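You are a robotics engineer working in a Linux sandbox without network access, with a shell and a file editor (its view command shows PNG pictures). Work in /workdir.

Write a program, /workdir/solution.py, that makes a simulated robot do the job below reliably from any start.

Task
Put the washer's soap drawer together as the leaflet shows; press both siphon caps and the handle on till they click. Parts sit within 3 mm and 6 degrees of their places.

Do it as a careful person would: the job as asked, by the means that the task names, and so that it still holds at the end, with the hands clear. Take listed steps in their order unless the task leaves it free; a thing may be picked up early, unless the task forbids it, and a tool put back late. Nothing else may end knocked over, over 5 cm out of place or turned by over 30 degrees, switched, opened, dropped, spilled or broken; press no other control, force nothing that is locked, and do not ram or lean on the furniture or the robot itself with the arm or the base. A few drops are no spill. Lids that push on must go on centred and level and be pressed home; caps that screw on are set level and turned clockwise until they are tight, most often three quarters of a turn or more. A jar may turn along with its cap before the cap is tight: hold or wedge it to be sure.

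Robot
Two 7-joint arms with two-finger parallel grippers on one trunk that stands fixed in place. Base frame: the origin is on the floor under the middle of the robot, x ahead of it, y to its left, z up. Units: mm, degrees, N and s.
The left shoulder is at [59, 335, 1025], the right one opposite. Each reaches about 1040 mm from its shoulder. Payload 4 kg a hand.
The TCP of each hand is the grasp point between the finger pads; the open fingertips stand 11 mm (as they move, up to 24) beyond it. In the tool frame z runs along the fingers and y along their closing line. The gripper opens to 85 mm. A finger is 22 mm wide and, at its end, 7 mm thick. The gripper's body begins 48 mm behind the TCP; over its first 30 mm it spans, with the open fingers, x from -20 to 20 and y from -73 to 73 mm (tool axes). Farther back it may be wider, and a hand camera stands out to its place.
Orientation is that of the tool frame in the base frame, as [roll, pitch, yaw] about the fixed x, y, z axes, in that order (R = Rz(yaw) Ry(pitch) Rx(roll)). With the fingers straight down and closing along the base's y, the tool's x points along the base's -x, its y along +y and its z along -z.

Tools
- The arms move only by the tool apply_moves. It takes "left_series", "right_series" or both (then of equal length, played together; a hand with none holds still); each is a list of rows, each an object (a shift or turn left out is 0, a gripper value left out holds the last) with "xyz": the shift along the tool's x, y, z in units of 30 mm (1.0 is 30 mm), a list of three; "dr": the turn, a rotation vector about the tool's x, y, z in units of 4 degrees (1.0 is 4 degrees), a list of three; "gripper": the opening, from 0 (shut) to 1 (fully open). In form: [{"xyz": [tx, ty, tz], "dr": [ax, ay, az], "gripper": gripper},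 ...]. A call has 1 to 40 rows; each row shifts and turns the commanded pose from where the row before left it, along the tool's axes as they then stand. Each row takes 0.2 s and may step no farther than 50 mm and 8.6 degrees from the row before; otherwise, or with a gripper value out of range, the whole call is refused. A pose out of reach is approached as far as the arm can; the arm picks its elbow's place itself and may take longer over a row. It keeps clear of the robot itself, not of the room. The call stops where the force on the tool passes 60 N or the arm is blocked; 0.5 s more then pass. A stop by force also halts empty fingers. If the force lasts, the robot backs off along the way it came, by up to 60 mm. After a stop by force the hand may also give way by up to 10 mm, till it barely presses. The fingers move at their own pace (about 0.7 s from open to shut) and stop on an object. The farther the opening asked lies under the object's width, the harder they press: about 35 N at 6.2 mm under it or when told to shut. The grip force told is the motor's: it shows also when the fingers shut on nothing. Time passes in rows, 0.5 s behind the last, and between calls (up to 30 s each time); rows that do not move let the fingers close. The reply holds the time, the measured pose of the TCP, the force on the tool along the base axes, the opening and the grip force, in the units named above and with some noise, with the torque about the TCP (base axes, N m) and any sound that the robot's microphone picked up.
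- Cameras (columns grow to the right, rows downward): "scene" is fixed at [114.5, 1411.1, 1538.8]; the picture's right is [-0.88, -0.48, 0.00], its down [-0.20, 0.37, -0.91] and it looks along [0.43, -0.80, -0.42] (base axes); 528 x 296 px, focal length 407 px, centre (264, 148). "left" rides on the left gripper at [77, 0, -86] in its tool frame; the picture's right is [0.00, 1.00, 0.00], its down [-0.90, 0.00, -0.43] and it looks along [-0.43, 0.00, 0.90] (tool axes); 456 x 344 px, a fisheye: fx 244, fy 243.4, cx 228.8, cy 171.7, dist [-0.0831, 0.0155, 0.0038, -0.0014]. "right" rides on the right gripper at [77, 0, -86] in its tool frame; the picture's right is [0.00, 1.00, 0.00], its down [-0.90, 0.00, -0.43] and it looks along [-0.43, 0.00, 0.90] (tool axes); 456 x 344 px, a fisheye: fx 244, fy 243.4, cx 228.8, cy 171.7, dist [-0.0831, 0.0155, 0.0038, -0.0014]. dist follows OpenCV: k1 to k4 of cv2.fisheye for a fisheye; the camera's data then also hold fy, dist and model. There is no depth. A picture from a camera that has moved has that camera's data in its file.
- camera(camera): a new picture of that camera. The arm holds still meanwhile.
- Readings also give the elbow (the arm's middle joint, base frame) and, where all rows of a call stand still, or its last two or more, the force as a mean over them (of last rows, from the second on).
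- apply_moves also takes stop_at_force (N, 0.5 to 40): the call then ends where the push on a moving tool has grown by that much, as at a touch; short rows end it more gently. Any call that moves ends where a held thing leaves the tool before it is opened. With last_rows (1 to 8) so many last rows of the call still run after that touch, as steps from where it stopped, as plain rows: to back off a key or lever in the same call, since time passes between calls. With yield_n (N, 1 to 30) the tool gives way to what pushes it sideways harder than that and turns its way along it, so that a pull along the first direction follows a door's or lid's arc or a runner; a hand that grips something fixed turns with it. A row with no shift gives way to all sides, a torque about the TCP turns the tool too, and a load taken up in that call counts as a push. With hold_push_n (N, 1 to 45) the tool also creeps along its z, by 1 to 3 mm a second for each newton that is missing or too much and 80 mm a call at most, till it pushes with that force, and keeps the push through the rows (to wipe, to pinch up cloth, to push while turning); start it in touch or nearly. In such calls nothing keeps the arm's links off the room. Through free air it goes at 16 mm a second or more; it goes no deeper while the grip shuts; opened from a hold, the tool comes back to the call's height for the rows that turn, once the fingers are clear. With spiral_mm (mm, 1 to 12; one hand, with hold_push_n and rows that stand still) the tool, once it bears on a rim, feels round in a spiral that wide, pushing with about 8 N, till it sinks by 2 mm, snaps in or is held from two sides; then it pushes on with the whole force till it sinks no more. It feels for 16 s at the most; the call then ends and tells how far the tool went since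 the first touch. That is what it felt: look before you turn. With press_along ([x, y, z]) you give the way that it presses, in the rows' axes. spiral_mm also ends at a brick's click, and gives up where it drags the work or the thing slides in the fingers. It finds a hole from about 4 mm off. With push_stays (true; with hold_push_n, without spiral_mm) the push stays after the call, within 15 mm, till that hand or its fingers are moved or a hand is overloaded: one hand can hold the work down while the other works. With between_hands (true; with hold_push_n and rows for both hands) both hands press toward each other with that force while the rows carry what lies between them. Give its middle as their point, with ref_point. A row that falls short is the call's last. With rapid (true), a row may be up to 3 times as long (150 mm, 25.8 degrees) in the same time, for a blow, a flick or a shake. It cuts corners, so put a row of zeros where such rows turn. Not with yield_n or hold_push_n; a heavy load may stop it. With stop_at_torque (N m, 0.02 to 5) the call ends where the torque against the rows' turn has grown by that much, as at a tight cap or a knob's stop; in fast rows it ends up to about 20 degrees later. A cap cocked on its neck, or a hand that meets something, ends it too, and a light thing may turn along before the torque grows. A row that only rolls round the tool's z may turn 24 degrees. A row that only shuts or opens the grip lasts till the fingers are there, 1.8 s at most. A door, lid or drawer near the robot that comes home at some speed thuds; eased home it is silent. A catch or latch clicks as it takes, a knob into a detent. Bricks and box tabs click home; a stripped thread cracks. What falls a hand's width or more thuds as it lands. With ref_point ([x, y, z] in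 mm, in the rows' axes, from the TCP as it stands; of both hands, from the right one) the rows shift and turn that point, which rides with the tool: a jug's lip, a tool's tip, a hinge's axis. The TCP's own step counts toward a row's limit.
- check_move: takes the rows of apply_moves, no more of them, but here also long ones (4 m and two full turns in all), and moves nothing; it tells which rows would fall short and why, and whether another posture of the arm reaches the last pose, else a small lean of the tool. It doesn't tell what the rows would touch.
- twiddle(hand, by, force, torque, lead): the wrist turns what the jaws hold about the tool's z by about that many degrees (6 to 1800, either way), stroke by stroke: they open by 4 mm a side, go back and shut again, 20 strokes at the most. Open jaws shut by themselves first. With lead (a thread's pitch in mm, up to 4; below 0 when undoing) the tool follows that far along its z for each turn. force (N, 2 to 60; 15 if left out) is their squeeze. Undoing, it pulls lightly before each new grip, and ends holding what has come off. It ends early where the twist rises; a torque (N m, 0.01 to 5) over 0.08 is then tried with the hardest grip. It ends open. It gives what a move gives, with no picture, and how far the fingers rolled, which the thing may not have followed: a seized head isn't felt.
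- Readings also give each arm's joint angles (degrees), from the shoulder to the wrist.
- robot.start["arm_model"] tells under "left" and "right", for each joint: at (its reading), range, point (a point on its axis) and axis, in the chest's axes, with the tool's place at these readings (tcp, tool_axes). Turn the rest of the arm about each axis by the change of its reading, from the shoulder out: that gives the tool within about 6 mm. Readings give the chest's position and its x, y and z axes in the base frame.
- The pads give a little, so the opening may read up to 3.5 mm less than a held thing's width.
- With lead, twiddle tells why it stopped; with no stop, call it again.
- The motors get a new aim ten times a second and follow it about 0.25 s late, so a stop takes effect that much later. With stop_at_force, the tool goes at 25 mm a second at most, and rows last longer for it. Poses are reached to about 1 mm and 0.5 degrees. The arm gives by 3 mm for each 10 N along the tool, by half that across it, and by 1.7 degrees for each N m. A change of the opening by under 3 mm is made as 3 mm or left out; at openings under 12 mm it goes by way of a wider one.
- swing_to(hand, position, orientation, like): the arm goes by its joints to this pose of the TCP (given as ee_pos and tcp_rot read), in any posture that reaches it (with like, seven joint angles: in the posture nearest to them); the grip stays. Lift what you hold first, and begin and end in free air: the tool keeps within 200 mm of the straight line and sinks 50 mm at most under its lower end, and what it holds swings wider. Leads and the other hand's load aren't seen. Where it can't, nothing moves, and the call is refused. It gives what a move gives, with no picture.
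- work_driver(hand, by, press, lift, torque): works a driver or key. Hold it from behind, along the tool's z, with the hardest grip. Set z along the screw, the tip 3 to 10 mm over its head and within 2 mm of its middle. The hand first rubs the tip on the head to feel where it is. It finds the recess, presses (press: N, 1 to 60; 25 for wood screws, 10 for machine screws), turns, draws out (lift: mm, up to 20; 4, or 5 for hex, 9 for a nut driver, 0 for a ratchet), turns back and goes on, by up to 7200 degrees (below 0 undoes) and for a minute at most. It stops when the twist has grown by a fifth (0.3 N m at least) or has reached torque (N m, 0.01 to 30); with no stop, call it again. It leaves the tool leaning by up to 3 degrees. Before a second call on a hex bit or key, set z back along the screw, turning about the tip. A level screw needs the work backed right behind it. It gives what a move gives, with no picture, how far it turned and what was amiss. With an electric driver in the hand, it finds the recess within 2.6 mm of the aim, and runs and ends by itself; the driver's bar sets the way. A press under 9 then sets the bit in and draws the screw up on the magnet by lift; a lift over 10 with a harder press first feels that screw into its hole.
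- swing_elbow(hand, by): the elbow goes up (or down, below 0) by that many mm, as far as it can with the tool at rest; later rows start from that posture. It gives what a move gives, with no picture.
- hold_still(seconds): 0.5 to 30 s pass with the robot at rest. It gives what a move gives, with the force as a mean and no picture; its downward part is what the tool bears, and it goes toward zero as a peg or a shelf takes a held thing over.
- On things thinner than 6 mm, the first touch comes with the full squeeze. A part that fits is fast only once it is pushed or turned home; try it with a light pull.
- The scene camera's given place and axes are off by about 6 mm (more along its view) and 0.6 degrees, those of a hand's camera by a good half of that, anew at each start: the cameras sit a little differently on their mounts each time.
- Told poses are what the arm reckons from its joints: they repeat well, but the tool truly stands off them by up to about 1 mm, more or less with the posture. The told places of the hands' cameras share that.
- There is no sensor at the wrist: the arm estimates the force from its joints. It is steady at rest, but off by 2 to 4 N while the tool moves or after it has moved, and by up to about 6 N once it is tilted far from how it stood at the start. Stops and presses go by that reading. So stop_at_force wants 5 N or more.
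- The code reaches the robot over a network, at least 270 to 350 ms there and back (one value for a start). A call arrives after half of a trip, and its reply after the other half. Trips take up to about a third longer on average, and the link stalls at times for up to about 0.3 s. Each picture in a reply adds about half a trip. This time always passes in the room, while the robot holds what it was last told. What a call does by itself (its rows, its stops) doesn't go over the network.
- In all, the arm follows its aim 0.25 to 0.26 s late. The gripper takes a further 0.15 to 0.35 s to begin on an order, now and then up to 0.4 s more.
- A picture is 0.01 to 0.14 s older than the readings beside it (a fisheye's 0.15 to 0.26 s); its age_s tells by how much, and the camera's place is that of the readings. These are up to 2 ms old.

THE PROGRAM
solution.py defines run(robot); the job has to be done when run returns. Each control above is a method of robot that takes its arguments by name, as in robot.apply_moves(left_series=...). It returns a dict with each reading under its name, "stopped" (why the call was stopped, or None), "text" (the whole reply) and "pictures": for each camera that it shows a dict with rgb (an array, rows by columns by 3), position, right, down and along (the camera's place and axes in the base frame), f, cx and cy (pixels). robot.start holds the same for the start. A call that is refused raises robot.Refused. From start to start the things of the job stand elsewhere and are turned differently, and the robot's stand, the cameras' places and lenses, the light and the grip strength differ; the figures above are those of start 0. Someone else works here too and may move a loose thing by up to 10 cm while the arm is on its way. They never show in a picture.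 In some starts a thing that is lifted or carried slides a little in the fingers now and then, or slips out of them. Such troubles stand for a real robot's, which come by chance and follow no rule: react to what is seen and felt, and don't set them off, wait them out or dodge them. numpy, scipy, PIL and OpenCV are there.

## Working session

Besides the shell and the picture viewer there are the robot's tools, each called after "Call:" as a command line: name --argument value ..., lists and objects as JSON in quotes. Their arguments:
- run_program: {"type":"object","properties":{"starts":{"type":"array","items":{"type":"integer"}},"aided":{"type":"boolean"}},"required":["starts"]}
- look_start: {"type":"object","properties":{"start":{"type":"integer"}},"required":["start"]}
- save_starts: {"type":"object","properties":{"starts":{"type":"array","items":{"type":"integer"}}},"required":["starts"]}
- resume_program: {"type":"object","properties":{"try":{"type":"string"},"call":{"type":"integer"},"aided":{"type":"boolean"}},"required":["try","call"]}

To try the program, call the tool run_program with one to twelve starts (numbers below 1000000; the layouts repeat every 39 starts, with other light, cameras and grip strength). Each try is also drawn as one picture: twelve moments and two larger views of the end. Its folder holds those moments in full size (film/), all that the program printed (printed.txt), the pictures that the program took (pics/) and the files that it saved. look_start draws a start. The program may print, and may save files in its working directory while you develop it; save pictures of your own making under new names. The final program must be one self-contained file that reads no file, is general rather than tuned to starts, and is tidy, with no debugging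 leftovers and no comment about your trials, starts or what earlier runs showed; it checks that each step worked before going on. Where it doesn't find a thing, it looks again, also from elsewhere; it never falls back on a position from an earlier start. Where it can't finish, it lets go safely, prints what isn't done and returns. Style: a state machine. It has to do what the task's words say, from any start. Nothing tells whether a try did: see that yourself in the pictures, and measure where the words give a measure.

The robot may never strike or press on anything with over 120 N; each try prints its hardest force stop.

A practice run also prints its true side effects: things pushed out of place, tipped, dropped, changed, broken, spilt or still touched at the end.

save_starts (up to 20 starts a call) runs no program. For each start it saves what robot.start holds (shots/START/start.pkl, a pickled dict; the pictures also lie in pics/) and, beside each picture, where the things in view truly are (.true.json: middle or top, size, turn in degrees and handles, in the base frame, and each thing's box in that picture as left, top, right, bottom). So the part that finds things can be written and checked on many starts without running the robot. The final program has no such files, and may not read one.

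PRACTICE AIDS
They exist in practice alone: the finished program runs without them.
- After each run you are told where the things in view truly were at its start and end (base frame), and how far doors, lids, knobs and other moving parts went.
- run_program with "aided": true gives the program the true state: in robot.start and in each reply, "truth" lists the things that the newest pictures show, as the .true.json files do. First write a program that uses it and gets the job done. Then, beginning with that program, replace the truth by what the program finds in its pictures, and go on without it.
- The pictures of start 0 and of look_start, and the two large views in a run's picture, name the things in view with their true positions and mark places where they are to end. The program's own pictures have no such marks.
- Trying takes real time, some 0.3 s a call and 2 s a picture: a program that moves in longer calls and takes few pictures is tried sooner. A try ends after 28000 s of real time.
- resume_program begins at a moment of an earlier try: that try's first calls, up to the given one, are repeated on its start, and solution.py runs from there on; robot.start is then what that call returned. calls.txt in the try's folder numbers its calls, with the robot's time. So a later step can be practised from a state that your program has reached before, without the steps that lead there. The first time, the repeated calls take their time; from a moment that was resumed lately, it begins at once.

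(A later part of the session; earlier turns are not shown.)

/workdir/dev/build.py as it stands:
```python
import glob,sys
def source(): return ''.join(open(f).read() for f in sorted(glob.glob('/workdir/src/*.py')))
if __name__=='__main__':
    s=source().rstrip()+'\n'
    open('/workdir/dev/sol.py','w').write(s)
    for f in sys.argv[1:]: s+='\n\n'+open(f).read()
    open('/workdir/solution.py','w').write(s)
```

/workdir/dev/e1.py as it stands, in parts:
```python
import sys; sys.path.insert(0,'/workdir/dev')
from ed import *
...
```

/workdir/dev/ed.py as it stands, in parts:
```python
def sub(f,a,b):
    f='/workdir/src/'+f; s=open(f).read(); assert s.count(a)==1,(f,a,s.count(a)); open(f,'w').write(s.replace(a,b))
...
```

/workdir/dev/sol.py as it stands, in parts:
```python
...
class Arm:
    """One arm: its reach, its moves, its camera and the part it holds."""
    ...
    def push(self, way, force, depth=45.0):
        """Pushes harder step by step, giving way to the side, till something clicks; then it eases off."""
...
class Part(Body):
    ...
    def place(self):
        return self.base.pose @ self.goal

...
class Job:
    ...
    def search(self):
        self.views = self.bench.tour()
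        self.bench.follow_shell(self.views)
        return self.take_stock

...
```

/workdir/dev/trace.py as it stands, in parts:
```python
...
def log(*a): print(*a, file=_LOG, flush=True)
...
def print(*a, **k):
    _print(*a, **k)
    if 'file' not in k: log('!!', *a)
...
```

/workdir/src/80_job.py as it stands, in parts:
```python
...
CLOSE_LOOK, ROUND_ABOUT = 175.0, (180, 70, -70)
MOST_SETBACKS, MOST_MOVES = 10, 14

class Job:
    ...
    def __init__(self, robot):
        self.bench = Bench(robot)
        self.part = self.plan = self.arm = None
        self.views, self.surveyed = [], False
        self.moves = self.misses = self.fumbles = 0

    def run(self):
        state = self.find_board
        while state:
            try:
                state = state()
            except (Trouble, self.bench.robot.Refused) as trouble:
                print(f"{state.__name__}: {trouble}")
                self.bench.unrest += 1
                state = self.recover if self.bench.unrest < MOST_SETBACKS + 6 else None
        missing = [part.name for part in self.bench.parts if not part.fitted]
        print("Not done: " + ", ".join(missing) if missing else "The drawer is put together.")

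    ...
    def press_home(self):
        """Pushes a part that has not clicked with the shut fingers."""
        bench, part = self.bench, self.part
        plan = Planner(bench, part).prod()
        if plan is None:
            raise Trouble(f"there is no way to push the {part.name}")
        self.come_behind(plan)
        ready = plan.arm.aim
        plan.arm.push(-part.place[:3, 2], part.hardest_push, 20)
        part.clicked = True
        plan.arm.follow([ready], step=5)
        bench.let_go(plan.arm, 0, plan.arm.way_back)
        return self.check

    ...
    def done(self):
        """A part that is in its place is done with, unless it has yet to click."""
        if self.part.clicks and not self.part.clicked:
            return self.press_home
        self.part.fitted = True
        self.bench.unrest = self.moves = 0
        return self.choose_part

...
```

Call:
run_program --starts '[531,532,533,534,535,536,537,538,539,540,541,542]' --aided true

```text
start 531: the program ran to its end; ended at 1111 s after 461 calls; force stops 0; side effects: none; picture: runs/066_start531/film.png
truly, at the start (base frame, mm): long divider middle [428.0, 30.0, 785.0], turned -90.0 degrees; short divider middle [613.0, -160.0, 784.0], turned -90.0 degrees; gel flap middle [613.0, -240.0, 784.0], turned -90.0 degrees; sieve middle [513.0, -160.0, 784.0], turned -90.0 degrees; short divider middle [513.0, -240.0, 784.0], turned -90.0 degrees; softener cover middle [413.0, 279.0, 763.0], turned -84.0 degrees; front panel middle [578.0, 350.0, 790.0], turned 180.0 degrees; siphon cap middle [466.0, 116.0, 761.0], turned 37.0 degrees; siphon cap middle [454.0, -184.0, 761.0], turned 34.0 degrees; drawer handle middle [516.0, 226.0, 758.0], turned -83.0 degrees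; soap drawer shell middle [583.0, 34.0, 778.0], turned -90.0 degrees; soap drawer job board middle [528.0, 50.0, 752.0], turned -90.0 degrees; soap drawer leaflet middle [790.0, -5.0, 873.0], turned -90.0 degrees
truly, at the end (base frame, mm): long divider middle [583.0, 29.0, 789.0], turned -90.0 degrees; short divider middle [549.0, 49.0, 788.0], turned -90.0 degrees; gel flap middle [617.0, 69.0, 788.0], turned 90.0 degrees; sieve middle [617.0, -56.0, 788.0], turned -90.0 degrees; short divider middle [549.0, -21.0, 788.0], turned -90.0 degrees; softener cover middle [549.0, 99.0, 813.0], turned -90.0 degrees; front panel middle [583.0, 158.0, 790.0], turned -180.0 degrees; siphon cap middle [549.0, 14.0, 775.0], turned 132.0 degrees; siphon cap middle [549.0, 79.0, 775.0], turned -25.0 degrees; drawer handle middle [583.0, 177.0, 795.0], turned -180.0 degrees
The drawer is put together.

start 532: the program ran to its end; ended at 1191 s after 487 calls; force stops 0; side effects: none; picture: runs/066_start532/film.png
truly, at the start (base frame, mm): long divider middle [428.0, 30.0, 785.0], turned -90.0 degrees; short divider middle [613.0, -160.0, 784.0], turned -90.0 degrees; gel flap middle [613.0, -240.0, 784.0], turned -90.0 degrees; sieve middle [513.0, -160.0, 784.0], turned -90.0 degrees; short divider middle [513.0, -240.0, 784.0], turned -90.0 degrees; softener cover middle [412.0, 244.0, 763.0], turned 94.0 degrees; front panel middle [578.0, 350.0, 790.0], turned 180.0 degrees; siphon cap middle [468.0, 47.0, 761.0], turned 21.0 degrees; siphon cap middle [417.0, -283.0, 760.0], turned -8.0 degrees; drawer handle middle [540.0, 230.0, 761.0], turned 10.0 degrees; soap drawer shell middle [583.0, 34.0, 778.0], turned -90.0 degrees; soap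 drawer job board middle [528.0, 50.0, 752.0], turned -90.0 degrees; soap drawer leaflet middle [784.0, 64.0, 873.0], turned -91.0 degrees
truly, at the end (base frame, mm): long divider middle [583.0, 29.0, 789.0], turned -90.0 degrees; short divider middle [549.0, 49.0, 788.0], turned -90.0 degrees; gel flap middle [617.0, 69.0, 788.0], turned 90.0 degrees; sieve middle [617.0, -55.0, 788.0], turned -90.0 degrees; short divider middle [550.0, -21.0, 788.0], turned -90.0 degrees; softener cover middle [549.0, 99.0, 813.0], turned -90.0 degrees; front panel middle [582.0, 158.0, 790.0], turned -180.0 degrees; siphon cap middle [549.0, 79.0, 775.0], turned 105.0 degrees; siphon cap middle [549.0, 14.0, 775.0], turned 12.0 degrees; drawer handle middle [582.0, 177.0, 795.0], turned -180.0 degrees
aim: the short divider left the fingers
The drawer is put together.

start 533: the program ran to its end; ended at 1318 s after 543 calls; force stops 0; side effects: none; picture: runs/066_start533/film.png
truly, at the start (base frame, mm): long divider middle [378.0, 30.0, 785.0], turned -90.0 degrees; short divider middle [563.0, -160.0, 784.0], turned -90.0 degrees; gel flap middle [563.0, -240.0, 784.0], turned -90.0 degrees; sieve middle [463.0, -160.0, 784.0], turned -90.0 degrees; short divider middle [463.0, -240.0, 784.0], turned -90.0 degrees; softener cover middle [422.0, 286.0, 763.0], turned 9.0 degrees; front panel middle [528.0, 350.0, 790.0], turned 180.0 degrees; siphon cap middle [574.0, -287.0, 761.0], turned 27.0 degrees; siphon cap middle [693.0, -230.0, 751.0], turned -28.0 degrees; drawer handle middle [556.0, 265.0, 767.0], turned 56.0 degrees; soap drawer shell middle [533.0, 34.0, 778.0], turned -90.0 degrees; soap drawer job board middle [478.0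, 50.0, 752.0], turned -90.0 degrees; soap drawer leaflet middle [735.0, 50.0, 873.0], turned -90.0 degrees
truly, at the end (base frame, mm): long divider middle [533.0, 29.0, 789.0], turned -90.0 degrees; short divider middle [499.0, 49.0, 788.0], turned 90.0 degrees; gel flap middle [568.0, 69.0, 788.0], turned 90.0 degrees; sieve middle [567.0, -55.0, 788.0], turned -90.0 degrees; short divider middle [499.0, -20.0, 788.0], turned 91.0 degrees; softener cover middle [499.0, 99.0, 813.0], turned -90.0 degrees; front panel middle [533.0, 158.0, 790.0], turned -180.0 degrees; siphon cap middle [499.0, 14.0, 775.0], turned 45.0 degrees; siphon cap middle [499.0, 79.0, 775.0], turned 56.0 degrees; drawer handle middle [533.0, 177.0, 795.0], turned -180.0 degrees
The drawer is put together.

start 534: the program ran to its end; ended at 1209 s after 497 calls; force stops 0; side effects: none; picture: runs/066_start534/film.png
truly, at the start (base frame, mm): long divider middle [428.0, -20.0, 785.0], turned -90.0 degrees; short divider middle [613.0, -210.0, 784.0], turned -90.0 degrees; gel flap middle [613.0, -290.0, 784.0], turned -90.0 degrees; sieve middle [513.0, -210.0, 784.0], turned -90.0 degrees; short divider middle [513.0, -290.0, 784.0], turned -90.0 degrees; softener cover middle [449.0, 195.0, 763.0], turned 68.0 degrees; front panel middle [578.0, 300.0, 790.0], turned 180.0 degrees; siphon cap middle [467.0, -367.0, 751.0], turned -31.0 degrees; siphon cap middle [426.0, -252.0, 761.0], turned -16.0 degrees; drawer handle middle [637.0, 210.0, 767.0], turned -117.0 degrees; soap drawer shell middle [583.0, -16.0, 778.0], turned -90.0 degrees; soap drawer job board middle [528.0, 0.0, 752.0], turned -90.0 degrees; soap drawer leaflet middle [788.0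, -94.0, 873.0], turned -90.0 degrees
truly, at the end (base frame, mm): long divider middle [583.0, -21.0, 789.0], turned -90.0 degrees; short divider middle [549.0, -1.0, 788.0], turned -90.0 degrees; gel flap middle [617.0, 19.0, 788.0], turned -89.0 degrees; sieve middle [617.0, -106.0, 788.0], turned -90.0 degrees; short divider middle [549.0, -71.0, 788.0], turned -90.0 degrees; softener cover middle [549.0, 49.0, 813.0], turned -90.0 degrees; front panel middle [583.0, 108.0, 790.0], turned -180.0 degrees; siphon cap middle [549.0, -36.0, 775.0], turned 0.0 degrees; siphon cap middle [549.0, 29.0, 775.0], turned -8.0 degrees; drawer handle middle [583.0, 127.0, 795.0], turned 0.0 degrees
The drawer is put together.

start 535: the program ran to its end; ended at 1376 s after 572 calls; force stops 0; side effects: none; picture: runs/066_start535/film.png
truly, at the start (base frame, mm): long divider middle [428.0, -20.0, 785.0], turned -90.0 degrees; short divider middle [613.0, -210.0, 784.0], turned -90.0 degrees; gel flap middle [613.0, -290.0, 784.0], turned -90.0 degrees; sieve middle [513.0, -210.0, 784.0], turned -90.0 degrees; short divider middle [513.0, -290.0, 784.0], turned -90.0 degrees; softener cover middle [433.0, 226.0, 763.0], turned -90.0 degrees; front panel middle [578.0, 300.0, 790.0], turned 180.0 degrees; siphon cap middle [513.0, -373.0, 751.0], turned -47.0 degrees; siphon cap middle [598.0, -330.0, 761.0], turned 20.0 degrees; drawer handle middle [561.0, 230.0, 761.0], turned -174.0 degrees; soap drawer shell middle [583.0, -16.0, 778.0], turned -90.0 degrees; soap drawer job board middle [528.0, 0.0, 752.0], turned -90.0 degrees; soap drawer leaflet middle [792.0, -2.0, 873.0], turned -91.0 degrees
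truly, at the end (base frame, mm): long divider middle [583.0, -21.0, 789.0], turned -90.0 degrees; short divider middle [550.0, -1.0, 788.0], turned -90.0 degrees; gel flap middle [617.0, 19.0, 788.0], turned -90.0 degrees; sieve middle [617.0, -105.0, 788.0], turned -91.0 degrees; short divider middle [550.0, -71.0, 788.0], turned -90.0 degrees; softener cover middle [550.0, 49.0, 813.0], turned -90.0 degrees; front panel middle [585.0, 108.0, 790.0], turned 180.0 degrees; siphon cap middle [549.0, -36.0, 775.0], turned -42.0 degrees; siphon cap middle [550.0, 29.0, 775.0], turned -20.0 degrees; drawer handle middle [585.0, 127.0, 795.0], turned 180.0 degrees
aim: the gel flap left the fingers
The drawer is put together.

start 536: the program ran to its end; ended at 1345 s after 566 calls; force stops 0; side effects: none; picture: runs/066_start536/film.png
truly, at the start (base frame, mm): long divider middle [428.0, 30.0, 785.0], turned -90.0 degrees; short divider middle [613.0, -160.0, 784.0], turned -90.0 degrees; gel flap middle [613.0, -240.0, 784.0], turned -90.0 degrees; sieve middle [513.0, -160.0, 784.0], turned -90.0 degrees; short divider middle [513.0, -240.0, 784.0], turned -90.0 degrees; softener cover middle [433.0, 276.0, 763.0], turned -90.0 degrees; front panel middle [578.0, 350.0, 790.0], turned 180.0 degrees; siphon cap middle [547.0, -209.0, 761.0], turned 127.0 degrees; siphon cap middle [398.0, -146.0, 761.0], turned -154.0 degrees; drawer handle middle [521.0, 184.0, 758.0], turned 177.0 degrees; soap drawer shell middle [583.0, 34.0, 778.0], turned -90.0 degrees; soap drawer job board middle [528.0, 50.0, 752.0], turned -90.0 degrees; soap drawer leaflet middle [787.0, 59.0, 873.0], turned -89.0 degrees
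truly, at the end (base frame, mm): long divider middle [583.0, 29.0, 789.0], turned -90.0 degrees; short divider middle [549.0, 49.0, 788.0], turned -90.0 degrees; gel flap middle [616.0, 69.0, 788.0], turned 90.0 degrees; sieve middle [617.0, -56.0, 788.0], turned -91.0 degrees; short divider middle [549.0, -20.0, 788.0], turned -90.0 degrees; softener cover middle [549.0, 98.0, 813.0], turned -90.0 degrees; front panel middle [583.0, 158.0, 790.0], turned -180.0 degrees; siphon cap middle [549.0, 79.0, 775.0], turned -17.0 degrees; siphon cap middle [549.0, 14.0, 775.0], turned -102.0 degrees; drawer handle middle [583.0, 177.0, 795.0], turned -180.0 degrees
reach: the siphon cap is not where it was
The drawer is put together.

start 537: the program ran to its end; ended at 1232 s after 511 calls; force stops 0; side effects: none; picture: runs/066_start537/film.png
truly, at the start (base frame, mm): long divider middle [528.0, -70.0, 785.0], turned -90.0 degrees; short divider middle [713.0, -260.0, 784.0], turned -90.0 degrees; gel flap middle [713.0, -340.0, 784.0], turned -90.0 degrees; sieve middle [613.0, -260.0, 784.0], turned -90.0 degrees; short divider middle [613.0, -340.0, 784.0], turned -90.0 degrees; softener cover middle [547.0, 149.0, 763.0], turned -47.0 degrees; front panel middle [678.0, 250.0, 790.0], turned 180.0 degrees; siphon cap middle [799.0, -277.0, 751.0], turned 50.0 degrees; siphon cap middle [532.0, -368.0, 761.0], turned 57.0 degrees; drawer handle middle [536.0, 300.0, 756.0], turned -57.0 degrees; soap drawer job board middle [628.0, -50.0, 752.0], turned -90.0 degrees; soap drawer shell middle [683.0, -66.0, 778.0], turned -90.0 degrees
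truly, at the end (base frame, mm): long divider middle [684.0, -72.0, 789.0], turned -90.0 degrees; short divider middle [651.0, -51.0, 788.0], turned -90.0 degrees; gel flap middle [718.0, -32.0, 788.0], turned -89.0 degrees; sieve middle [719.0, -156.0, 788.0], turned -90.0 degrees; short divider middle [651.0, -121.0, 788.0], turned -90.0 degrees; softener cover middle [650.0, -1.0, 813.0], turned -90.0 degrees; front panel middle [684.0, 58.0, 790.0], turned -180.0 degrees; siphon cap middle [650.0, -86.0, 775.0], turned -28.0 degrees; siphon cap middle [650.0, -21.0, 775.0], turned -152.0 degrees; drawer handle middle [684.0, 76.0, 795.0], turned -180.0 degrees
The drawer is put together.

start 538: the program ran to its end; ended at 1318 s after 532 calls; force stops 0; side effects: none; picture: runs/066_start538/film.png
truly, at the start (base frame, mm): long divider middle [328.0, -70.0, 785.0], turned -90.0 degrees; short divider middle [513.0, -260.0, 784.0], turned -90.0 degrees; gel flap middle [513.0, -340.0, 784.0], turned -90.0 degrees; sieve middle [413.0, -260.0, 784.0], turned -90.0 degrees; short divider middle [413.0, -340.0, 784.0], turned -90.0 degrees; softener cover middle [349.0, 232.0, 763.0], turned -89.0 degrees; front panel middle [478.0, 250.0, 790.0], turned 180.0 degrees; siphon cap middle [333.0, -419.0, 751.0], turned 5.0 degrees; siphon cap middle [466.0, -221.0, 761.0], turned -114.0 degrees; drawer handle middle [557.0, 149.0, 767.0], turned -124.0 degrees; soap drawer shell middle [483.0, -66.0, 778.0], turned -90.0 degrees; soap drawer job board middle [428.0, -50.0, 752.0], turned -90.0 degrees; soap drawer leaflet middle [688.0, -56.0, 873.0], turned -92.0 degrees
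truly, at the end (base frame, mm): long divider middle [483.0, -71.0, 789.0], turned -90.0 degrees; short divider middle [448.0, -51.0, 788.0], turned 90.0 degrees; gel flap middle [516.0, -30.0, 788.0], turned -90.0 degrees; sieve middle [517.0, -155.0, 788.0], turned -90.0 degrees; short divider middle [449.0, -121.0, 788.0], turned -90.0 degrees; softener cover middle [449.0, -1.0, 813.0], turned -90.0 degrees; front panel middle [481.0, 58.0, 790.0], turned -180.0 degrees; siphon cap middle [449.0, -86.0, 775.0], turned 162.0 degrees; drawer handle middle [481.0, 77.0, 795.0], turned 0.0 degrees
The drawer is put together.

start 539: the program ran to its end; ended at 1303 s after 528 calls; force stops 0; side effects: none; picture: runs/066_start539/film.png
truly, at the start (base frame, mm): long divider middle [378.0, -120.0, 785.0], turned -90.0 degrees; short divider middle [563.0, -310.0, 784.0], turned -90.0 degrees; gel flap middle [563.0, -390.0, 784.0], turned -90.0 degrees; sieve middle [463.0, -310.0, 784.0], turned -90.0 degrees; short divider middle [463.0, -390.0, 784.0], turned -90.0 degrees; softener cover middle [375.0, 64.0, 763.0], turned 169.0 degrees; front panel middle [528.0, 200.0, 790.0], turned 180.0 degrees; siphon cap middle [680.0, -400.0, 751.0], turned -152.0 degrees; siphon cap middle [370.0, -262.0, 761.0], turned -22.0 degrees; drawer handle middle [428.0, -90.0, 758.0], turned 86.0 degrees; soap drawer shell middle [533.0, -116.0, 778.0], turned -90.0 degrees; soap drawer leaflet middle [735.0, -100.0, 873.0], turned -90.0 degrees; soap drawer job board middle [478.0, -100.0, 752.0], turned -90.0 degrees
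truly, at the end (base frame, mm): long divider middle [532.0, -121.0, 789.0], turned -90.0 degrees; short divider middle [499.0, -101.0, 788.0], turned -90.0 degrees; gel flap middle [567.0, -80.0, 788.0], turned -90.0 degrees; sieve middle [566.0, -206.0, 788.0], turned -90.0 degrees; short divider middle [498.0, -171.0, 788.0], turned -90.0 degrees; softener cover middle [498.0, -51.0, 813.0], turned -90.0 degrees; front panel middle [533.0, 8.0, 790.0], turned -180.0 degrees; siphon cap middle [499.0, -136.0, 775.0], turned 163.0 degrees; drawer handle middle [533.0, 27.0, 795.0], turned -180.0 degrees
The drawer is put together.

start 540: the program ran to its end; ended at 1232 s after 515 calls; force stops 0; side effects: none; picture: runs/066_start540/film.png
truly, at the start (base frame, mm): long divider middle [528.0, 80.0, 785.0], turned -90.0 degrees; short divider middle [713.0, -110.0, 784.0], turned -90.0 degrees; gel flap middle [713.0, -190.0, 784.0], turned -90.0 degrees; sieve middle [613.0, -110.0, 784.0], turned -90.0 degrees; short divider middle [613.0, -190.0, 784.0], turned -90.0 degrees; softener cover middle [541.0, 290.0, 763.0], turned -54.0 degrees; front panel middle [678.0, 400.0, 790.0], turned 180.0 degrees; siphon cap middle [572.0, -3.0, 761.0], turned 129.0 degrees; siphon cap middle [740.0, -232.0, 761.0], turned -79.0 degrees; drawer handle middle [724.0, 280.0, 761.0], turned -9.0 degrees; soap drawer job board middle [628.0, 100.0, 752.0], turned -90.0 degrees; soap drawer shell middle [683.0, 84.0, 778.0], turned -90.0 degrees
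truly, at the end (base frame, mm): long divider middle [683.0, 79.0, 789.0], turned -90.0 degrees; short divider middle [648.0, 99.0, 788.0], turned -89.0 degrees; gel flap middle [717.0, 119.0, 788.0], turned -90.0 degrees; sieve middle [717.0, -5.0, 788.0], turned -90.0 degrees; short divider middle [649.0, 29.0, 788.0], turned -89.0 degrees; softener cover middle [649.0, 149.0, 813.0], turned -90.0 degrees; front panel middle [683.0, 208.0, 790.0], turned -180.0 degrees; siphon cap middle [649.0, 129.0, 775.0], turned -12.0 degrees; siphon cap middle [649.0, 64.0, 775.0], turned 73.0 degrees; drawer handle middle [683.0, 227.0, 795.0], turned -180.0 degrees
The drawer is put together.

start 541: the program ran to its end; ended at 1335 s after 547 calls; force stops 0; side effects: none; picture: runs/066_start541/film.png
truly, at the start (base frame, mm): long divider middle [428.0, -70.0, 785.0], turned -90.0 degrees; short divider middle [613.0, -260.0, 784.0], turned -90.0 degrees; gel flap middle [613.0, -340.0, 784.0], turned -90.0 degrees; sieve middle [513.0, -260.0, 784.0], turned -90.0 degrees; short divider middle [513.0, -340.0, 784.0], turned -90.0 degrees; softener cover middle [418.0, 271.0, 763.0], turned 78.0 degrees; front panel middle [578.0, 250.0, 790.0], turned 180.0 degrees; siphon cap middle [539.0, -418.0, 751.0], turned -61.0 degrees; siphon cap middle [553.0, -233.0, 761.0], turned 38.0 degrees; drawer handle middle [504.0, 156.0, 758.0], turned -130.0 degrees; soap drawer shell middle [583.0, -66.0, 778.0], turned -90.0 degrees; soap drawer job board middle [528.0, -50.0, 752.0], turned -90.0 degrees; soap drawer leaflet middle [786.0, -31.0, 873.0], turned -89.0 degrees
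truly, at the end (base frame, mm): long divider middle [582.0, -71.0, 789.0], turned -90.0 degrees; short divider middle [548.0, -51.0, 788.0], turned -90.0 degrees; gel flap middle [616.0, -32.0, 788.0], turned -90.0 degrees; sieve middle [616.0, -156.0, 788.0], turned -90.0 degrees; short divider middle [549.0, -121.0, 788.0], turned -90.0 degrees; softener cover middle [549.0, -1.0, 813.0], turned -90.0 degrees; front panel middle [583.0, 58.0, 790.0], turned 180.0 degrees; siphon cap middle [549.0, -86.0, 775.0], turned -126.0 degrees; siphon cap middle [549.0, -21.0, 775.0], turned 14.0 degrees; drawer handle middle [583.0, 76.0, 795.0], turned 180.0 degrees
aim: the short divider left the fingers
The drawer is put together.

start 542: the program ran to its end; ended at 1324 s after 536 calls; force stops 0; side effects: none; picture: runs/066_start542/film.png
truly, at the start (base frame, mm): long divider middle [378.0, -20.0, 785.0], turned -90.0 degrees; short divider middle [563.0, -210.0, 784.0], turned -90.0 degrees; gel flap middle [563.0, -290.0, 784.0], turned -90.0 degrees; sieve middle [463.0, -210.0, 784.0], turned -90.0 degrees; short divider middle [463.0, -290.0, 784.0], turned -90.0 degrees; softener cover middle [383.0, 226.0, 763.0], turned -90.0 degrees; front panel middle [528.0, 300.0, 790.0], turned 180.0 degrees; siphon cap middle [527.0, -256.0, 761.0], turned -33.0 degrees; siphon cap middle [525.0, -178.0, 761.0], turned -149.0 degrees; drawer handle middle [478.0, 182.0, 758.0], turned 160.0 degrees; soap drawer shell middle [533.0, -16.0, 778.0], turned -90.0 degrees; soap drawer job board middle [478.0, 0.0, 752.0], turned -90.0 degrees; soap drawer leaflet middle [740.0, 68.0, 873.0], turned -91.0 degrees
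truly, at the end (base frame, mm): long divider middle [534.0, -21.0, 789.0], turned -90.0 degrees; short divider middle [500.0, -1.0, 788.0], turned 90.0 degrees; gel flap middle [567.0, 19.0, 788.0], turned -90.0 degrees; sieve middle [568.0, -106.0, 788.0], turned -90.0 degrees; short divider middle [500.0, -71.0, 788.0], turned -90.0 degrees; softener cover middle [500.0, 49.0, 813.0], turned -89.0 degrees; front panel middle [533.0, 108.0, 790.0], turned -180.0 degrees; siphon cap middle [500.0, 29.0, 775.0], turned 24.0 degrees; siphon cap middle [500.0, -36.0, 775.0], turned -20.0 degrees; drawer handle middle [533.0, 126.0, 795.0], turned -180.0 degrees
set_down: the siphon cap left the fingers
The drawer is put together.
```

```bash
cd /workdir; for d in runs/064_* runs/066_*; do f=$d/log.txt; echo "$(basename $d) snaps=$(grep -c 'heard:.*snap' $f) other=[$(grep -o 'heard: [a-z ,]*' $f | grep -v snap | sort | uniq -c | tr -s ' ' | tr '\n' ';')] home=$(grep -c '== press_home' $f) recheck=$(grep -c '== recheck' $f) slot=$(grep -c '== feel_for' $f) spiral=$(grep -c spiral_mm $f) shove=$(grep -c '== shove' $f) search=$(grep -c '== search' $f) pass=$(grep -c '== pass_on' $f) maxF=$(grep -o ' F \[[^]]*\]' $f | python3 -c "
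import sys,numpy as np
print(int(max(np.linalg.norm(eval(l[3:])) for l in sys.stdin)))") cpu=$(grep -o 'cpu=[0-9]*' $f | tail -1)"; done
```

```text
064_start225 snaps=3 other=[] home=0 recheck=0 slot=2 spiral=0 shove=1 search=0 pass=0 maxF=22 cpu=cpu=207
064_start232 snaps=3 other=[] home=0 recheck=0 slot=1 spiral=0 shove=0 search=0 pass=0 maxF=23 cpu=cpu=279
064_start236 snaps=3 other=[] home=0 recheck=0 slot=0 spiral=0 shove=0 search=0 pass=0 maxF=22 cpu=cpu=171
064_start242 snaps=3 other=[] home=0 recheck=1 slot=1 spiral=0 shove=0 search=0 pass=0 maxF=19 cpu=cpu=241
064_start247 snaps=3 other=[] home=0 recheck=0 slot=0 spiral=0 shove=0 search=0 pass=0 maxF=24 cpu=cpu=240
064_start258 snaps=3 other=[] home=0 recheck=0 slot=0 spiral=0 shove=0 search=0 pass=0 maxF=27 cpu=cpu=194
064_start264 snaps=3 other=[] home=1 recheck=0 slot=0 spiral=0 shove=1 search=0 pass=0 maxF=23 cpu=cpu=186
064_start303 snaps=3 other=[] home=0 recheck=0 slot=0 spiral=0 shove=1 search=0 pass=0 maxF=15 cpu=cpu=193
066_start531 snaps=3 other=[] home=0 recheck=0 slot=0 spiral=0 shove=0 search=0 pass=0 maxF=20 cpu=cpu=201
066_start532 snaps=3 other=[] home=0 recheck=0 slot=0 spiral=0 shove=0 search=0 pass=0 maxF=19 cpu=cpu=195
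066_start533 snaps=3 other=[] home=0 recheck=2 slot=0 spiral=0 shove=0 search=0 pass=0 maxF=23 cpu=cpu=226
066_start534 snaps=3 other=[] home=0 recheck=0 slot=0 spiral=0 shove=0 search=0 pass=0 maxF=21 cpu=cpu=188
066_start535 snaps=3 other=[] home=0 recheck=0 slot=0 spiral=0 shove=1 search=0 pass=1 maxF=20 cpu=cpu=243
066_start536 snaps=3 other=[] home=2 recheck=0 slot=0 spiral=0 shove=0 search=0 pass=0 maxF=25 cpu=cpu=215
066_start537 snaps=3 other=[] home=0 recheck=0 slot=0 spiral=0 shove=2 search=0 pass=0 maxF=25 cpu=cpu=211
066_start538 snaps=3 other=[] home=0 recheck=0 slot=0 spiral=0 shove=0 search=0 pass=0 maxF=27 cpu=cpu=210
066_start539 snaps=3 other=[] home=0 recheck=0 slot=0 spiral=0 shove=0 search=0 pass=0 maxF=23 cpu=cpu=173
066_start540 snaps=3 other=[] home=0 recheck=0 slot=0 spiral=0 shove=0 search=0 pass=0 maxF=22 cpu=cpu=193
066_start541 snaps=3 other=[] home=0 recheck=1 slot=0 spiral=0 shove=0 search=0 pass=0 maxF=25 cpu=cpu=259
066_start542 snaps=3 other=[] home=0 recheck=1 slot=0 spiral=0 shove=0 search=0 pass=0 maxF=27 cpu=cpu=227
```

```bash
cd /workdir; for s in 064_start264 066_start536; do echo $s; grep -B16 -A12 "== press_home" runs/$s/log.txt | grep -v "short left\|short right" | sed 's/head pan, tilt: \[[^]]*\]\( | \)\?//; s/the force on the tool changed by as much as was asked.*/FORCE/' | cut -c1-185; done
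```

```text
064_start264
   call r 3  F [1.0, -2.0, -0.0] open 22.1 24.8 [-0.3, 0.7, 12.9, -0.0, -0.0, 0.0] 
== press [siphon cap] t=235 cpu=74 views=20 call=92
   call r 3  F [1.0, -2.0, -1.0] open 22.1 24.5 [-0.4, 0.5, 9.6, -0.0, -0.0, 0.0] 
   call r 3  F [-1.0, -4.0, 3.0] open 22.1 25.2 [-0.3, 0.5, 9.3, 0.0, -0.1, -0.1] 
   call r 3  F [-0.0, -4.0, 5.0] open 21.6 24.7 [0.0, 0.5, 8.4, 0.2, -0.3, 0.0] 
   call r 3  F [-2.0, -3.0, 6.0] open 21.6 24.8 [-0.1, 0.2, 6.3, 0.2, -0.3, -0.1] 
   call r 3  F [2.0, -2.0, 3.0] open 21.6 24.7 [-0.4, 0.1, 1.1, 0.1, -0.4, -0.1] 
   call r 3  F [-0.0, -4.0, 7.0] open 21.6 24.4 [-0.3, 0.1, 1.0, 0.2, -0.3, -0.1] 
   call r 3  F [0.0, -3.0, 10.0] open 21.6 24.7 [-0.2, 0.1, 0.6, 0.2, -0.6, -0.1] 
   call r 3  F [-1.0, -3.0, 14.0] open 21.6 24.4 [0.0, 0.1, 0.2, 0.2, -0.6, -0.1] 
   call r 3  F [0.0, -2.0, 15.0] open 21.6 24.4 [-0.0, 0.7, -2.0, 0.4, -0.7, -0.1] 
   call r 3  F [0.0, -3.0, 17.0] open 21.6 24.6 [0.2, 0.8, -4.1, 0.4, -0.7, -0.1] 
== release [siphon cap] t=251 cpu=74 views=20 call=103
== check [siphon cap] t=259 cpu=74 views=20 call=107
  gauge siphon cap 0.78 moved [-0.4, -0.4, 0.7, 0.1, 0.3, -0.0] to place [-0.4, -0.3, 0.7, 0.1, 0.3, -0.0] shell [0.0, -0.1, 0.0, -0.0, -0.0, 0.0] [-0.1, -0.3, -0.8] [20, 21]
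== done [siphon cap] t=259 cpu=76 views=22 call=109
== press_home [siphon cap] t=259 cpu=76 views=22 call=109
   call r 3  F [-0.0, -1.0, 0.0] open 0.0 20.1  
   call r 7 {'stop_at_force': 10} F [2.0, -0.0, 0.0] open 0.0 20.2  
   call r 3  F [1.0, 0.0, 17.0] open 0.0 15.3  heard: snap
== check [siphon cap] t=297 cpu=76 views=22 call=129
  gauge siphon cap 0.77 moved [-1.0, 0.3, -1.4, 1.3, 0.4, -0.0] to place [-1.0, 0.3, -1.4, 1.3, 0.4, 0.0] shell [0.0, -0.0, 0.1, -0.0, -0.0, -0.0] [-0.7, 0.4, -1.7] [22, 23]
== done [siphon cap] t=297 cpu=77 views=24 call=131
== choose_part [siphon cap] t=297 cpu=77 views=24 call=131
== find [siphon cap] t=297 cpu=77 views=24 call=131
  spot siphon cap True [171.0, -226.6, 1.4] [-0.0, 1.0, -0.0] [0.88] [-0.2, 0.2, 0.3] [24, 25]
== size_up [siphon cap] t=313 cpu=80 views=26 call=137
  bore 24 0.0
  bore 25 1.0
066_start536
== fit [siphon cap] t=337 cpu=124 views=23 call=114
   call r 3  F [-0.0, 3.0, 0.0] open 21.4 19.7 [0.6, -1.4, 32.0, 0.2, -0.1, -0.2] 
   call r 3  F [0.0, 2.0, 0.0] open 21.4 20.0 [0.0, 0.5, 30.7, 0.2, -0.1, -0.2] 
   call r 12 {'stop_at_force': 12} F [-0.0, 1.0, 2.0] open 21.4 19.9 [-0.1, 0.7, 15.7, 0.2, -0.1, -0.2] 
   call r 8 {'stop_at_force': 14} F [-2.0, 1.0, 4.0] open 21.4 19.8 [0.1, 0.8, 1.3, 0.2, -0.1, -0.2] 
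== press [siphon cap] t=348 cpu=124 views=23 call=118
   call r 3  F [-3.0, -0.0, 8.0] open 21.4 19.7 [0.3, 0.9, 1.2, 0.2, -0.1, -0.2] 
   call r 3  F [-3.0, 0.0, 12.0] open 21.4 19.6 [0.3, 1.1, 1.1, 0.5, -0.2, -0.2] 
   call r 3  F [-4.0, -1.0, 16.0] open 21.4 20.2 [0.4, 1.3, 1.1, 0.6, -0.2, -0.2] 
   call r 3  F [-3.0, -1.0, 16.0] open 21.4 20.0 [-0.0, 2.1, -1.5, 0.8, -0.2, -0.2] 
   call r 3  F [-4.0, -1.0, 19.0] open 21.4 19.9 [0.1, 2.2, -1.6, 0.9, -0.3, -0.2] 
   call r 3  F [-1.0, -1.0, 18.0] open 21.4 20.1 [0.3, 2.0, -6.2, 1.0, -0.4, -0.2] 
== release [siphon cap] t=358 cpu=124 views=23 call=125
== check [siphon cap] t=365 cpu=124 views=23 call=129
  gauge siphon cap 0.78 moved [-0.2, -0.1, 1.1, -0.3, 0.4, -0.0] to place [-0.1, 0.2, 1.3, -0.3, 0.4, -0.0] shell [-0.1, -0.3, -0.2, -0.0, -0.0, 0.0] [-0.4, 0.5, -0.1] [23, 24]
== done [siphon cap] t=365 cpu=125 views=25 call=131
== press_home [siphon cap] t=365 cpu=125 views=25 call=131
   call l 3  F [2.0, 0.0, -3.0] open 0.0 11.6  
   call l 7 {'stop_at_force': 10} F [1.0, 0.0, 0.0] open 0.0 11.5  
   call l 3  F [-3.0, 2.0, 25.0] open 0.0 10.6  heard: snap
== check [siphon cap] t=411 cpu=126 views=25 call=152
  gauge siphon cap 0.78 moved [0.7, -2.1, -2.8, -0.7, -1.5, 0.0] to place [0.8, -2.2, -2.9, -0.7, -1.5, -0.0] shell [-0.0, 0.1, 0.0, 0.0, 0.0, 0.0] [0.6, -2.0, -3.0] [25, 26]
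== done [siphon cap] t=411 cpu=126 views=27 call=154
== choose_part [siphon cap] t=411 cpu=126 views=27 call=154
== find [siphon cap] t=411 cpu=126 views=27 call=154
  spot siphon cap True [-130.0, -196.3, 10.9] [-0.0, 1.0, 0.01] [0.91] [0.3, -0.3, 0.1] [27, 28]
== size_up [siphon cap] t=425 cpu=128 views=29 call=160
  bore 27 0.0
  bore 28 1.0
--
== fit [siphon cap] t=614 cpu=151 views=43 call=237
   call r 3  F [1.0, 1.0, 1.0] open 21.4 20.1 [-0.5, 0.1, 31.9, 0.5, 0.1, 0.1] 
   call r 3  F [1.0, 1.0, 1.0] open 21.4 19.9 [0.5, -0.0, 30.6, 0.0, -0.1, 0.1] 
   call r 12 {'stop_at_force': 12} F [-0.0, 2.0, 1.0] open 21.8 19.4 [0.7, -0.3, 14.9, 0.0, -0.1, 0.1] 
   call r 8 {'stop_at_force': 14} F [-2.0, 0.0, 5.0] open 21.8 20.1 [0.9, -0.0, 1.6, 0.0, -0.1, 0.2] 
== press [siphon cap] t=624 cpu=151 views=43 call=241
   call r 3  F [-4.0, -1.0, 9.0] open 21.8 19.4 [0.8, 0.1, 1.4, 0.0, -0.1, 0.2] 
   call r 3  F [-5.0, -2.0, 14.0] open 21.4 19.6 [0.7, 0.2, 1.2, 0.1, 0.0, 0.2] 
   call r 3  F [-3.0, 0.0, 14.0] open 21.4 19.1 [0.9, 0.0, -1.1, 0.2, -0.2, 0.2] 
   call r 3  F [-3.0, -0.0, 16.0] open 21.4 20.0 [0.8, 0.1, -2.9, 0.1, -0.2, 0.2] 
   call r 3  F [-4.0, -2.0, 20.0] open 21.4 19.9 [0.9, -0.0, -3.4, 0.1, -0.2, 0.2] 
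   call r 3  F [-2.0, 0.0, 18.0] open 21.4 20.1 [1.0, -0.1, -6.7, 0.4, -0.4, 0.2] 
== release [siphon cap] t=635 cpu=151 views=43 call=248
== check [siphon cap] t=642 cpu=151 views=43 call=252
  gauge siphon cap 0.76 moved [-0.2, -0.3, 1.3, -0.5, 0.5, 0.0] to place [-0.2, -0.3, 1.3, -0.5, 0.5, -0.0] shell [0.0, -0.0, -0.0, -0.0, -0.0, 0.0] [-0.0, 0.7, 0.4] [43, 44]
== done [siphon cap] t=642 cpu=152 views=45 call=254
== press_home [siphon cap] t=642 cpu=152 views=45 call=254
   call l 3  F [2.0, -1.0, -3.0] open 0.0 11.3  
   call l 7 {'stop_at_force': 10} F [0.0, 1.0, -0.0] open 0.0 11.5  
   call l 3  F [-2.0, 3.0, 22.0] open 0.0 10.1  heard: snap
== check [siphon cap] t=684 cpu=153 views=45 call=275
  gauge siphon cap 0.67 moved [-0.8, 0.3, -1.4, 0.5, -0.1, -0.0] to place [-0.8, 0.3, -1.4, 0.5, -0.1, -0.0] shell [0.0, -0.0, -0.0, -0.0, 0.0, 0.0] [-1.1, 0.4, -1.7] [45, 46]
== done [siphon cap] t=684 cpu=153 views=47 call=277
== choose_part [siphon cap] t=684 cpu=153 views=47 call=277
== find [long divider] t=684 cpu=153 views=47 call=277
  spot long divider True [-100.1, -19.9, 35.6] [-0.0, -0.02, -1.0] [0.93] [0.1, 0.1, 0.7] [47]
== size_up [long divider] t=693 cpu=155 views=48 call=281
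== choose_grip [long divider] t=693 cpu=155 views=48 call=281
  plan left final w 4 tilts [1.0, 0.0] slack [28.0, 44.0] room [8.0, 8.0] to [56.0, -20.0, 4.0]
```

```bash
cd /workdir; python3 - <<'EOF'
import glob,re
tot=0
for f in sorted(glob.glob('runs/0[3-6]*/log.txt')):
    s=open(f).read(); secs=re.split(r'\n(?=== )',s)
    for i,x in enumerate(secs):
        if x.startswith('== press_home'):
            tot+=1
            if 'snap' not in x:
                before=sum('heard: snap' in y or 'heard: ' in y and 'snap' in y for y in secs[:i])
                F=re.findall(r' F (\[[^]]*\])',x)
                print(f.split('/')[1],x.split('\n')[0][3:45],'snaps before',before,'all',s.count('snap'),F[-3:], '!!' in x)
print(tot)
EOF
grep -h -o "heard:.*" runs/0[3-6]*/log.txt | sort | uniq -c
```

```text
036_start9 press_home [siphon cap] t=648 cpu=108 view snaps before 1 all 1 ['[1.0, 0.0, -2.0]', '[1.0, -0.0, -2.0]', '[1.0, -0.0, -1.0]'] False
036_start9 press_home [siphon cap] t=884 cpu=134 view snaps before 1 all 1 ['[1.0, -1.0, 0.0]', '[1.0, -0.0, 0.0]', '[0.0, -0.0, -1.0]'] False
037_start9 press_home [handle] t=2997 cpu=819 views=2 snaps before 2 all 2 ['[0.0, 0.0, -3.0]', '[-0.0, -0.0, -1.0]'] False
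29
    436 heard: snap
     14 heard: thud
      5 heard: thud, thud
      2 heard: thud, thud, thud
      1 heard: thud, thud, thud, thud
```

```bash
cd /workdir; python3 - <<'EOF'
import glob,re,numpy as np,collections
H=[];C=[];where=collections.Counter()
for f in sorted(glob.glob('runs/0[4-6]*/log.txt')):
    s=open(f).read(); secs=re.split(r'\n(?=== )',s)
    for x in secs:
        if 'snap' in x:
            head=x.split('\n')[0]; name='handle' if 'handle' in head else 'cap'
            where[name,head.split()[1]]+=1
            L=[l for l in x.split('\n') if ' F [' in l]
            k=[i for i,l in enumerate(L) if 'snap' in l][0]
            F=[eval(re.search(r' F (\[[^]]*\])',l).group(1)) for l in L]
            (H if name=='handle' else C).append((F[k][1 if name=='handle' else 2], F[k-1][1 if name=='handle' else 2] if k else None, f.split('/')[1], head.split()[1]))
print(where)
print('handle at snap',np.percentile([h[0] for h in H],[0,10,50,90,100]),'before',np.percentile([h[1] for h in H if h[1] is not None],[0,10,50,90,100]),len(H))
print('cap at snap',np.percentile([h[0] for h in C],[0,10,50,90,100]),'before',np.percentile([h[1] for h in C if h[1] is not None],[0,10,50,90,100]),len(C))
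print(sorted(H,key=lambda h:-(h[1] or 0))[:6])
EOF
grep -A14 "== fit \[handle" runs/066_start538/log.txt | sed 's/head pan, tilt: \[[^]]*\]\( | \)\?//' | cut -c1-170
```

```text
Counter({('cap', 'press'): 241, ('handle', 'press'): 102, ('cap', 'press_home'): 23})
handle at snap [ 4.  5.  8.  9. 11.] before [2. 4. 6. 7. 9.] 102
cap at snap [11. 15. 21. 27. 31.] before [-3.  9. 18. 24. 28.] 264
[(11.0, 9.0, '064_start247', 'press'), (10.0, 9.0, '064_start303', 'press'), (11.0, 8.0, '042_start51', 'press'), (8.0, 8.0, '042_start56', 'press'), (10.0, 8.0, '063_start349', 'press'), (10.0, 8.0, '066_start541', 'press')]
== fit [handle] t=1280 cpu=208 views=94 call=515
   call r 3  F [-1.0, -1.0, -0.0] open 14.1 30.9 [-0.0, -0.5, 12.6, -1.6, -0.1, -0.1] 
   call r 7 {'stop_at_force': 12} F [-0.0, -2.0, -0.0] open 14.1 31.0 [0.3, -0.3, 4.5, -1.6, -0.1, -0.1] 
   call r 4 {'stop_at_force': 14} F [0.0, 1.0, -0.0] open 14.1 31.4 [-0.2, -0.5, 1.7, -1.1, -0.2, -0.1] 
== press [handle] t=1289 cpu=209 views=94 call=518
   call r 3  F [-0.0, 4.0, -0.0] open 14.1 30.7 [-0.0, -0.8, 0.4, -0.9, -0.2, -0.1] 
   call r 3  F [2.0, 8.0, -1.0] open 14.1 31.0 [-0.2, -0.8, -0.3, -0.5, -0.3, -0.3] heard: snap
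   call r 3  F [-0.0, -0.0, 0.0] open 14.1 31.1 [-0.2, -0.7, -0.3, -0.5, -0.3, -0.2] 
== release [handle] t=1293 cpu=209 views=94 call=521
== check [handle] t=1301 cpu=209 views=94 call=525
  gauge handle 0.75 moved [1.2, -1.5, 1.9, -5.8, 0.6, -0.0] to place [-0.1, -1.4, 0.1, -4.7, 0.0, -0.3] shell [-0.2, -0.2, 0.0, 0.0, -0.0, -0.0] [0.1, -1.0, -0.2] [94, 95
== done [handle] t=1301 cpu=210 views=96 call=527
== choose_part [handle] t=1301 cpu=210 views=96 call=527
== finish [handle] t=1301 cpu=210 views=96 call=527
!! The drawer is put together.
```

```bash
cd /workdir/dev; cat > /tmp/e.py <<'EOF'
import sys; sys.path.insert(0,'/workdir/dev')
from ed import *
sub('80_job.py', "MOST_SETBACKS, MOST_MOVES = 10, 14", "MOST_SETBACKS, MOST_MOVES, MOST_PRESSES = 10, 14, 2")
sub('80_job.py', "self.moves = self.misses = self.fumbles = 0\n\n    def run", "self.moves = self.misses = self.fumbles = self.presses = 0\n\n    def run")
sub('80_job.py', """        missing = [part.name for part in self.bench.parts if not part.fitted]
""", """        missing = [part.name + (" (in its place, but not heard to click)" if part.fitted else "")
                   for part in self.bench.parts if not part.fitted or part.clicks and not part.clicked]
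""")
sub('80_job.py', """        plan.arm.push(-part.place[:3, 2], part.hardest_push, 20)
        part.clicked = True
""", """        part.clicked |= plan.arm.push(-part.place[:3, 2], part.hardest_push, 20)
        self.presses += 1
""")
sub('80_job.py', """        if self.part.clicks and not self.part.clicked:
            return self.press_home
        self.part.fitted = True
        self.bench.unrest = self.moves = 0
""", """        if self.part.clicks and not self.part.clicked and self.presses < MOST_PRESSES:
            return self.press_home
        self.part.fitted = True
        self.bench.unrest = self.moves = self.presses = 0
""")
EOF
python3 /tmp/e.py; grep -n "clicked" ../src/*.py | cut -c1-190
```

```text
../src/50_parts.py:47:        self.fitted = self.clicked = False
../src/60_bench.py:321:            if (part.fitted or part.clicked) and part.pose is not None and part not in but:
../src/80_job.py:26:                   for part in self.bench.parts if not part.fitted or part.clicks and not part.clicked]
../src/80_job.py:104:        """Decides what the part needs; one that has clicked on is not pulled at."""
../src/80_job.py:115:            if part.clicked and not part.engaged():
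../src/80_job.py:117:        if part.engaged() and not (part.clicked and part.in_place()):
../src/80_job.py:251:        part.clicked = part.clicks and arm.clicks > clicks
../src/80_job.py:252:        if not part.clicked and self.height() > (steps[-1][2, 3] + 1 if part.clicks else 2.8):
../src/80_job.py:254:        return self.press if part.clicks and not part.clicked else self.release
../src/80_job.py:268:        """A part that has not clicked is only let go if it will stay where it is."""
../src/80_job.py:270:        part.clicked = self.arm.push(-part.place[:3, 2], part.hardest_push, self.height() + spare)
../src/80_job.py:271:        return self.release if part.clicked or part.down[2] < -0.9 else self.back_out
../src/80_job.py:284:        part.clicked = part.clicked and arm.clicks >= clicks
../src/80_job.py:288:        """Pushes a part that has not clicked with the shut fingers."""
../src/80_job.py:295:        part.clicked |= plan.arm.push(-part.place[:3, 2], part.hardest_push, 20)
../src/80_job.py:316:        if self.part.clicks and not self.part.clicked and self.presses < MOST_PRESSES:
```

```bash
cd /workdir/dev; cat > x_soft.py <<'EOF'
# ---- practice only: in about a third of the runs, the first pushes on a cap are too weak
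_push0 = Arm.push
def _weak(arm, way, force, depth=45.0):
    job = _JOB[0]
    if int(job.bench.robot.start['left_ee_pos'][2] * 10) % 3 == 0 and isinstance(job.part, Cap) and force > 20 and job.presses == 0:
        log('  weak push'); force = 3
    return _push0(arm, way, force, depth)
Arm.push = _weak
EOF
python3 build.py trace.py x_soft.py
```

```text
(no output)
```

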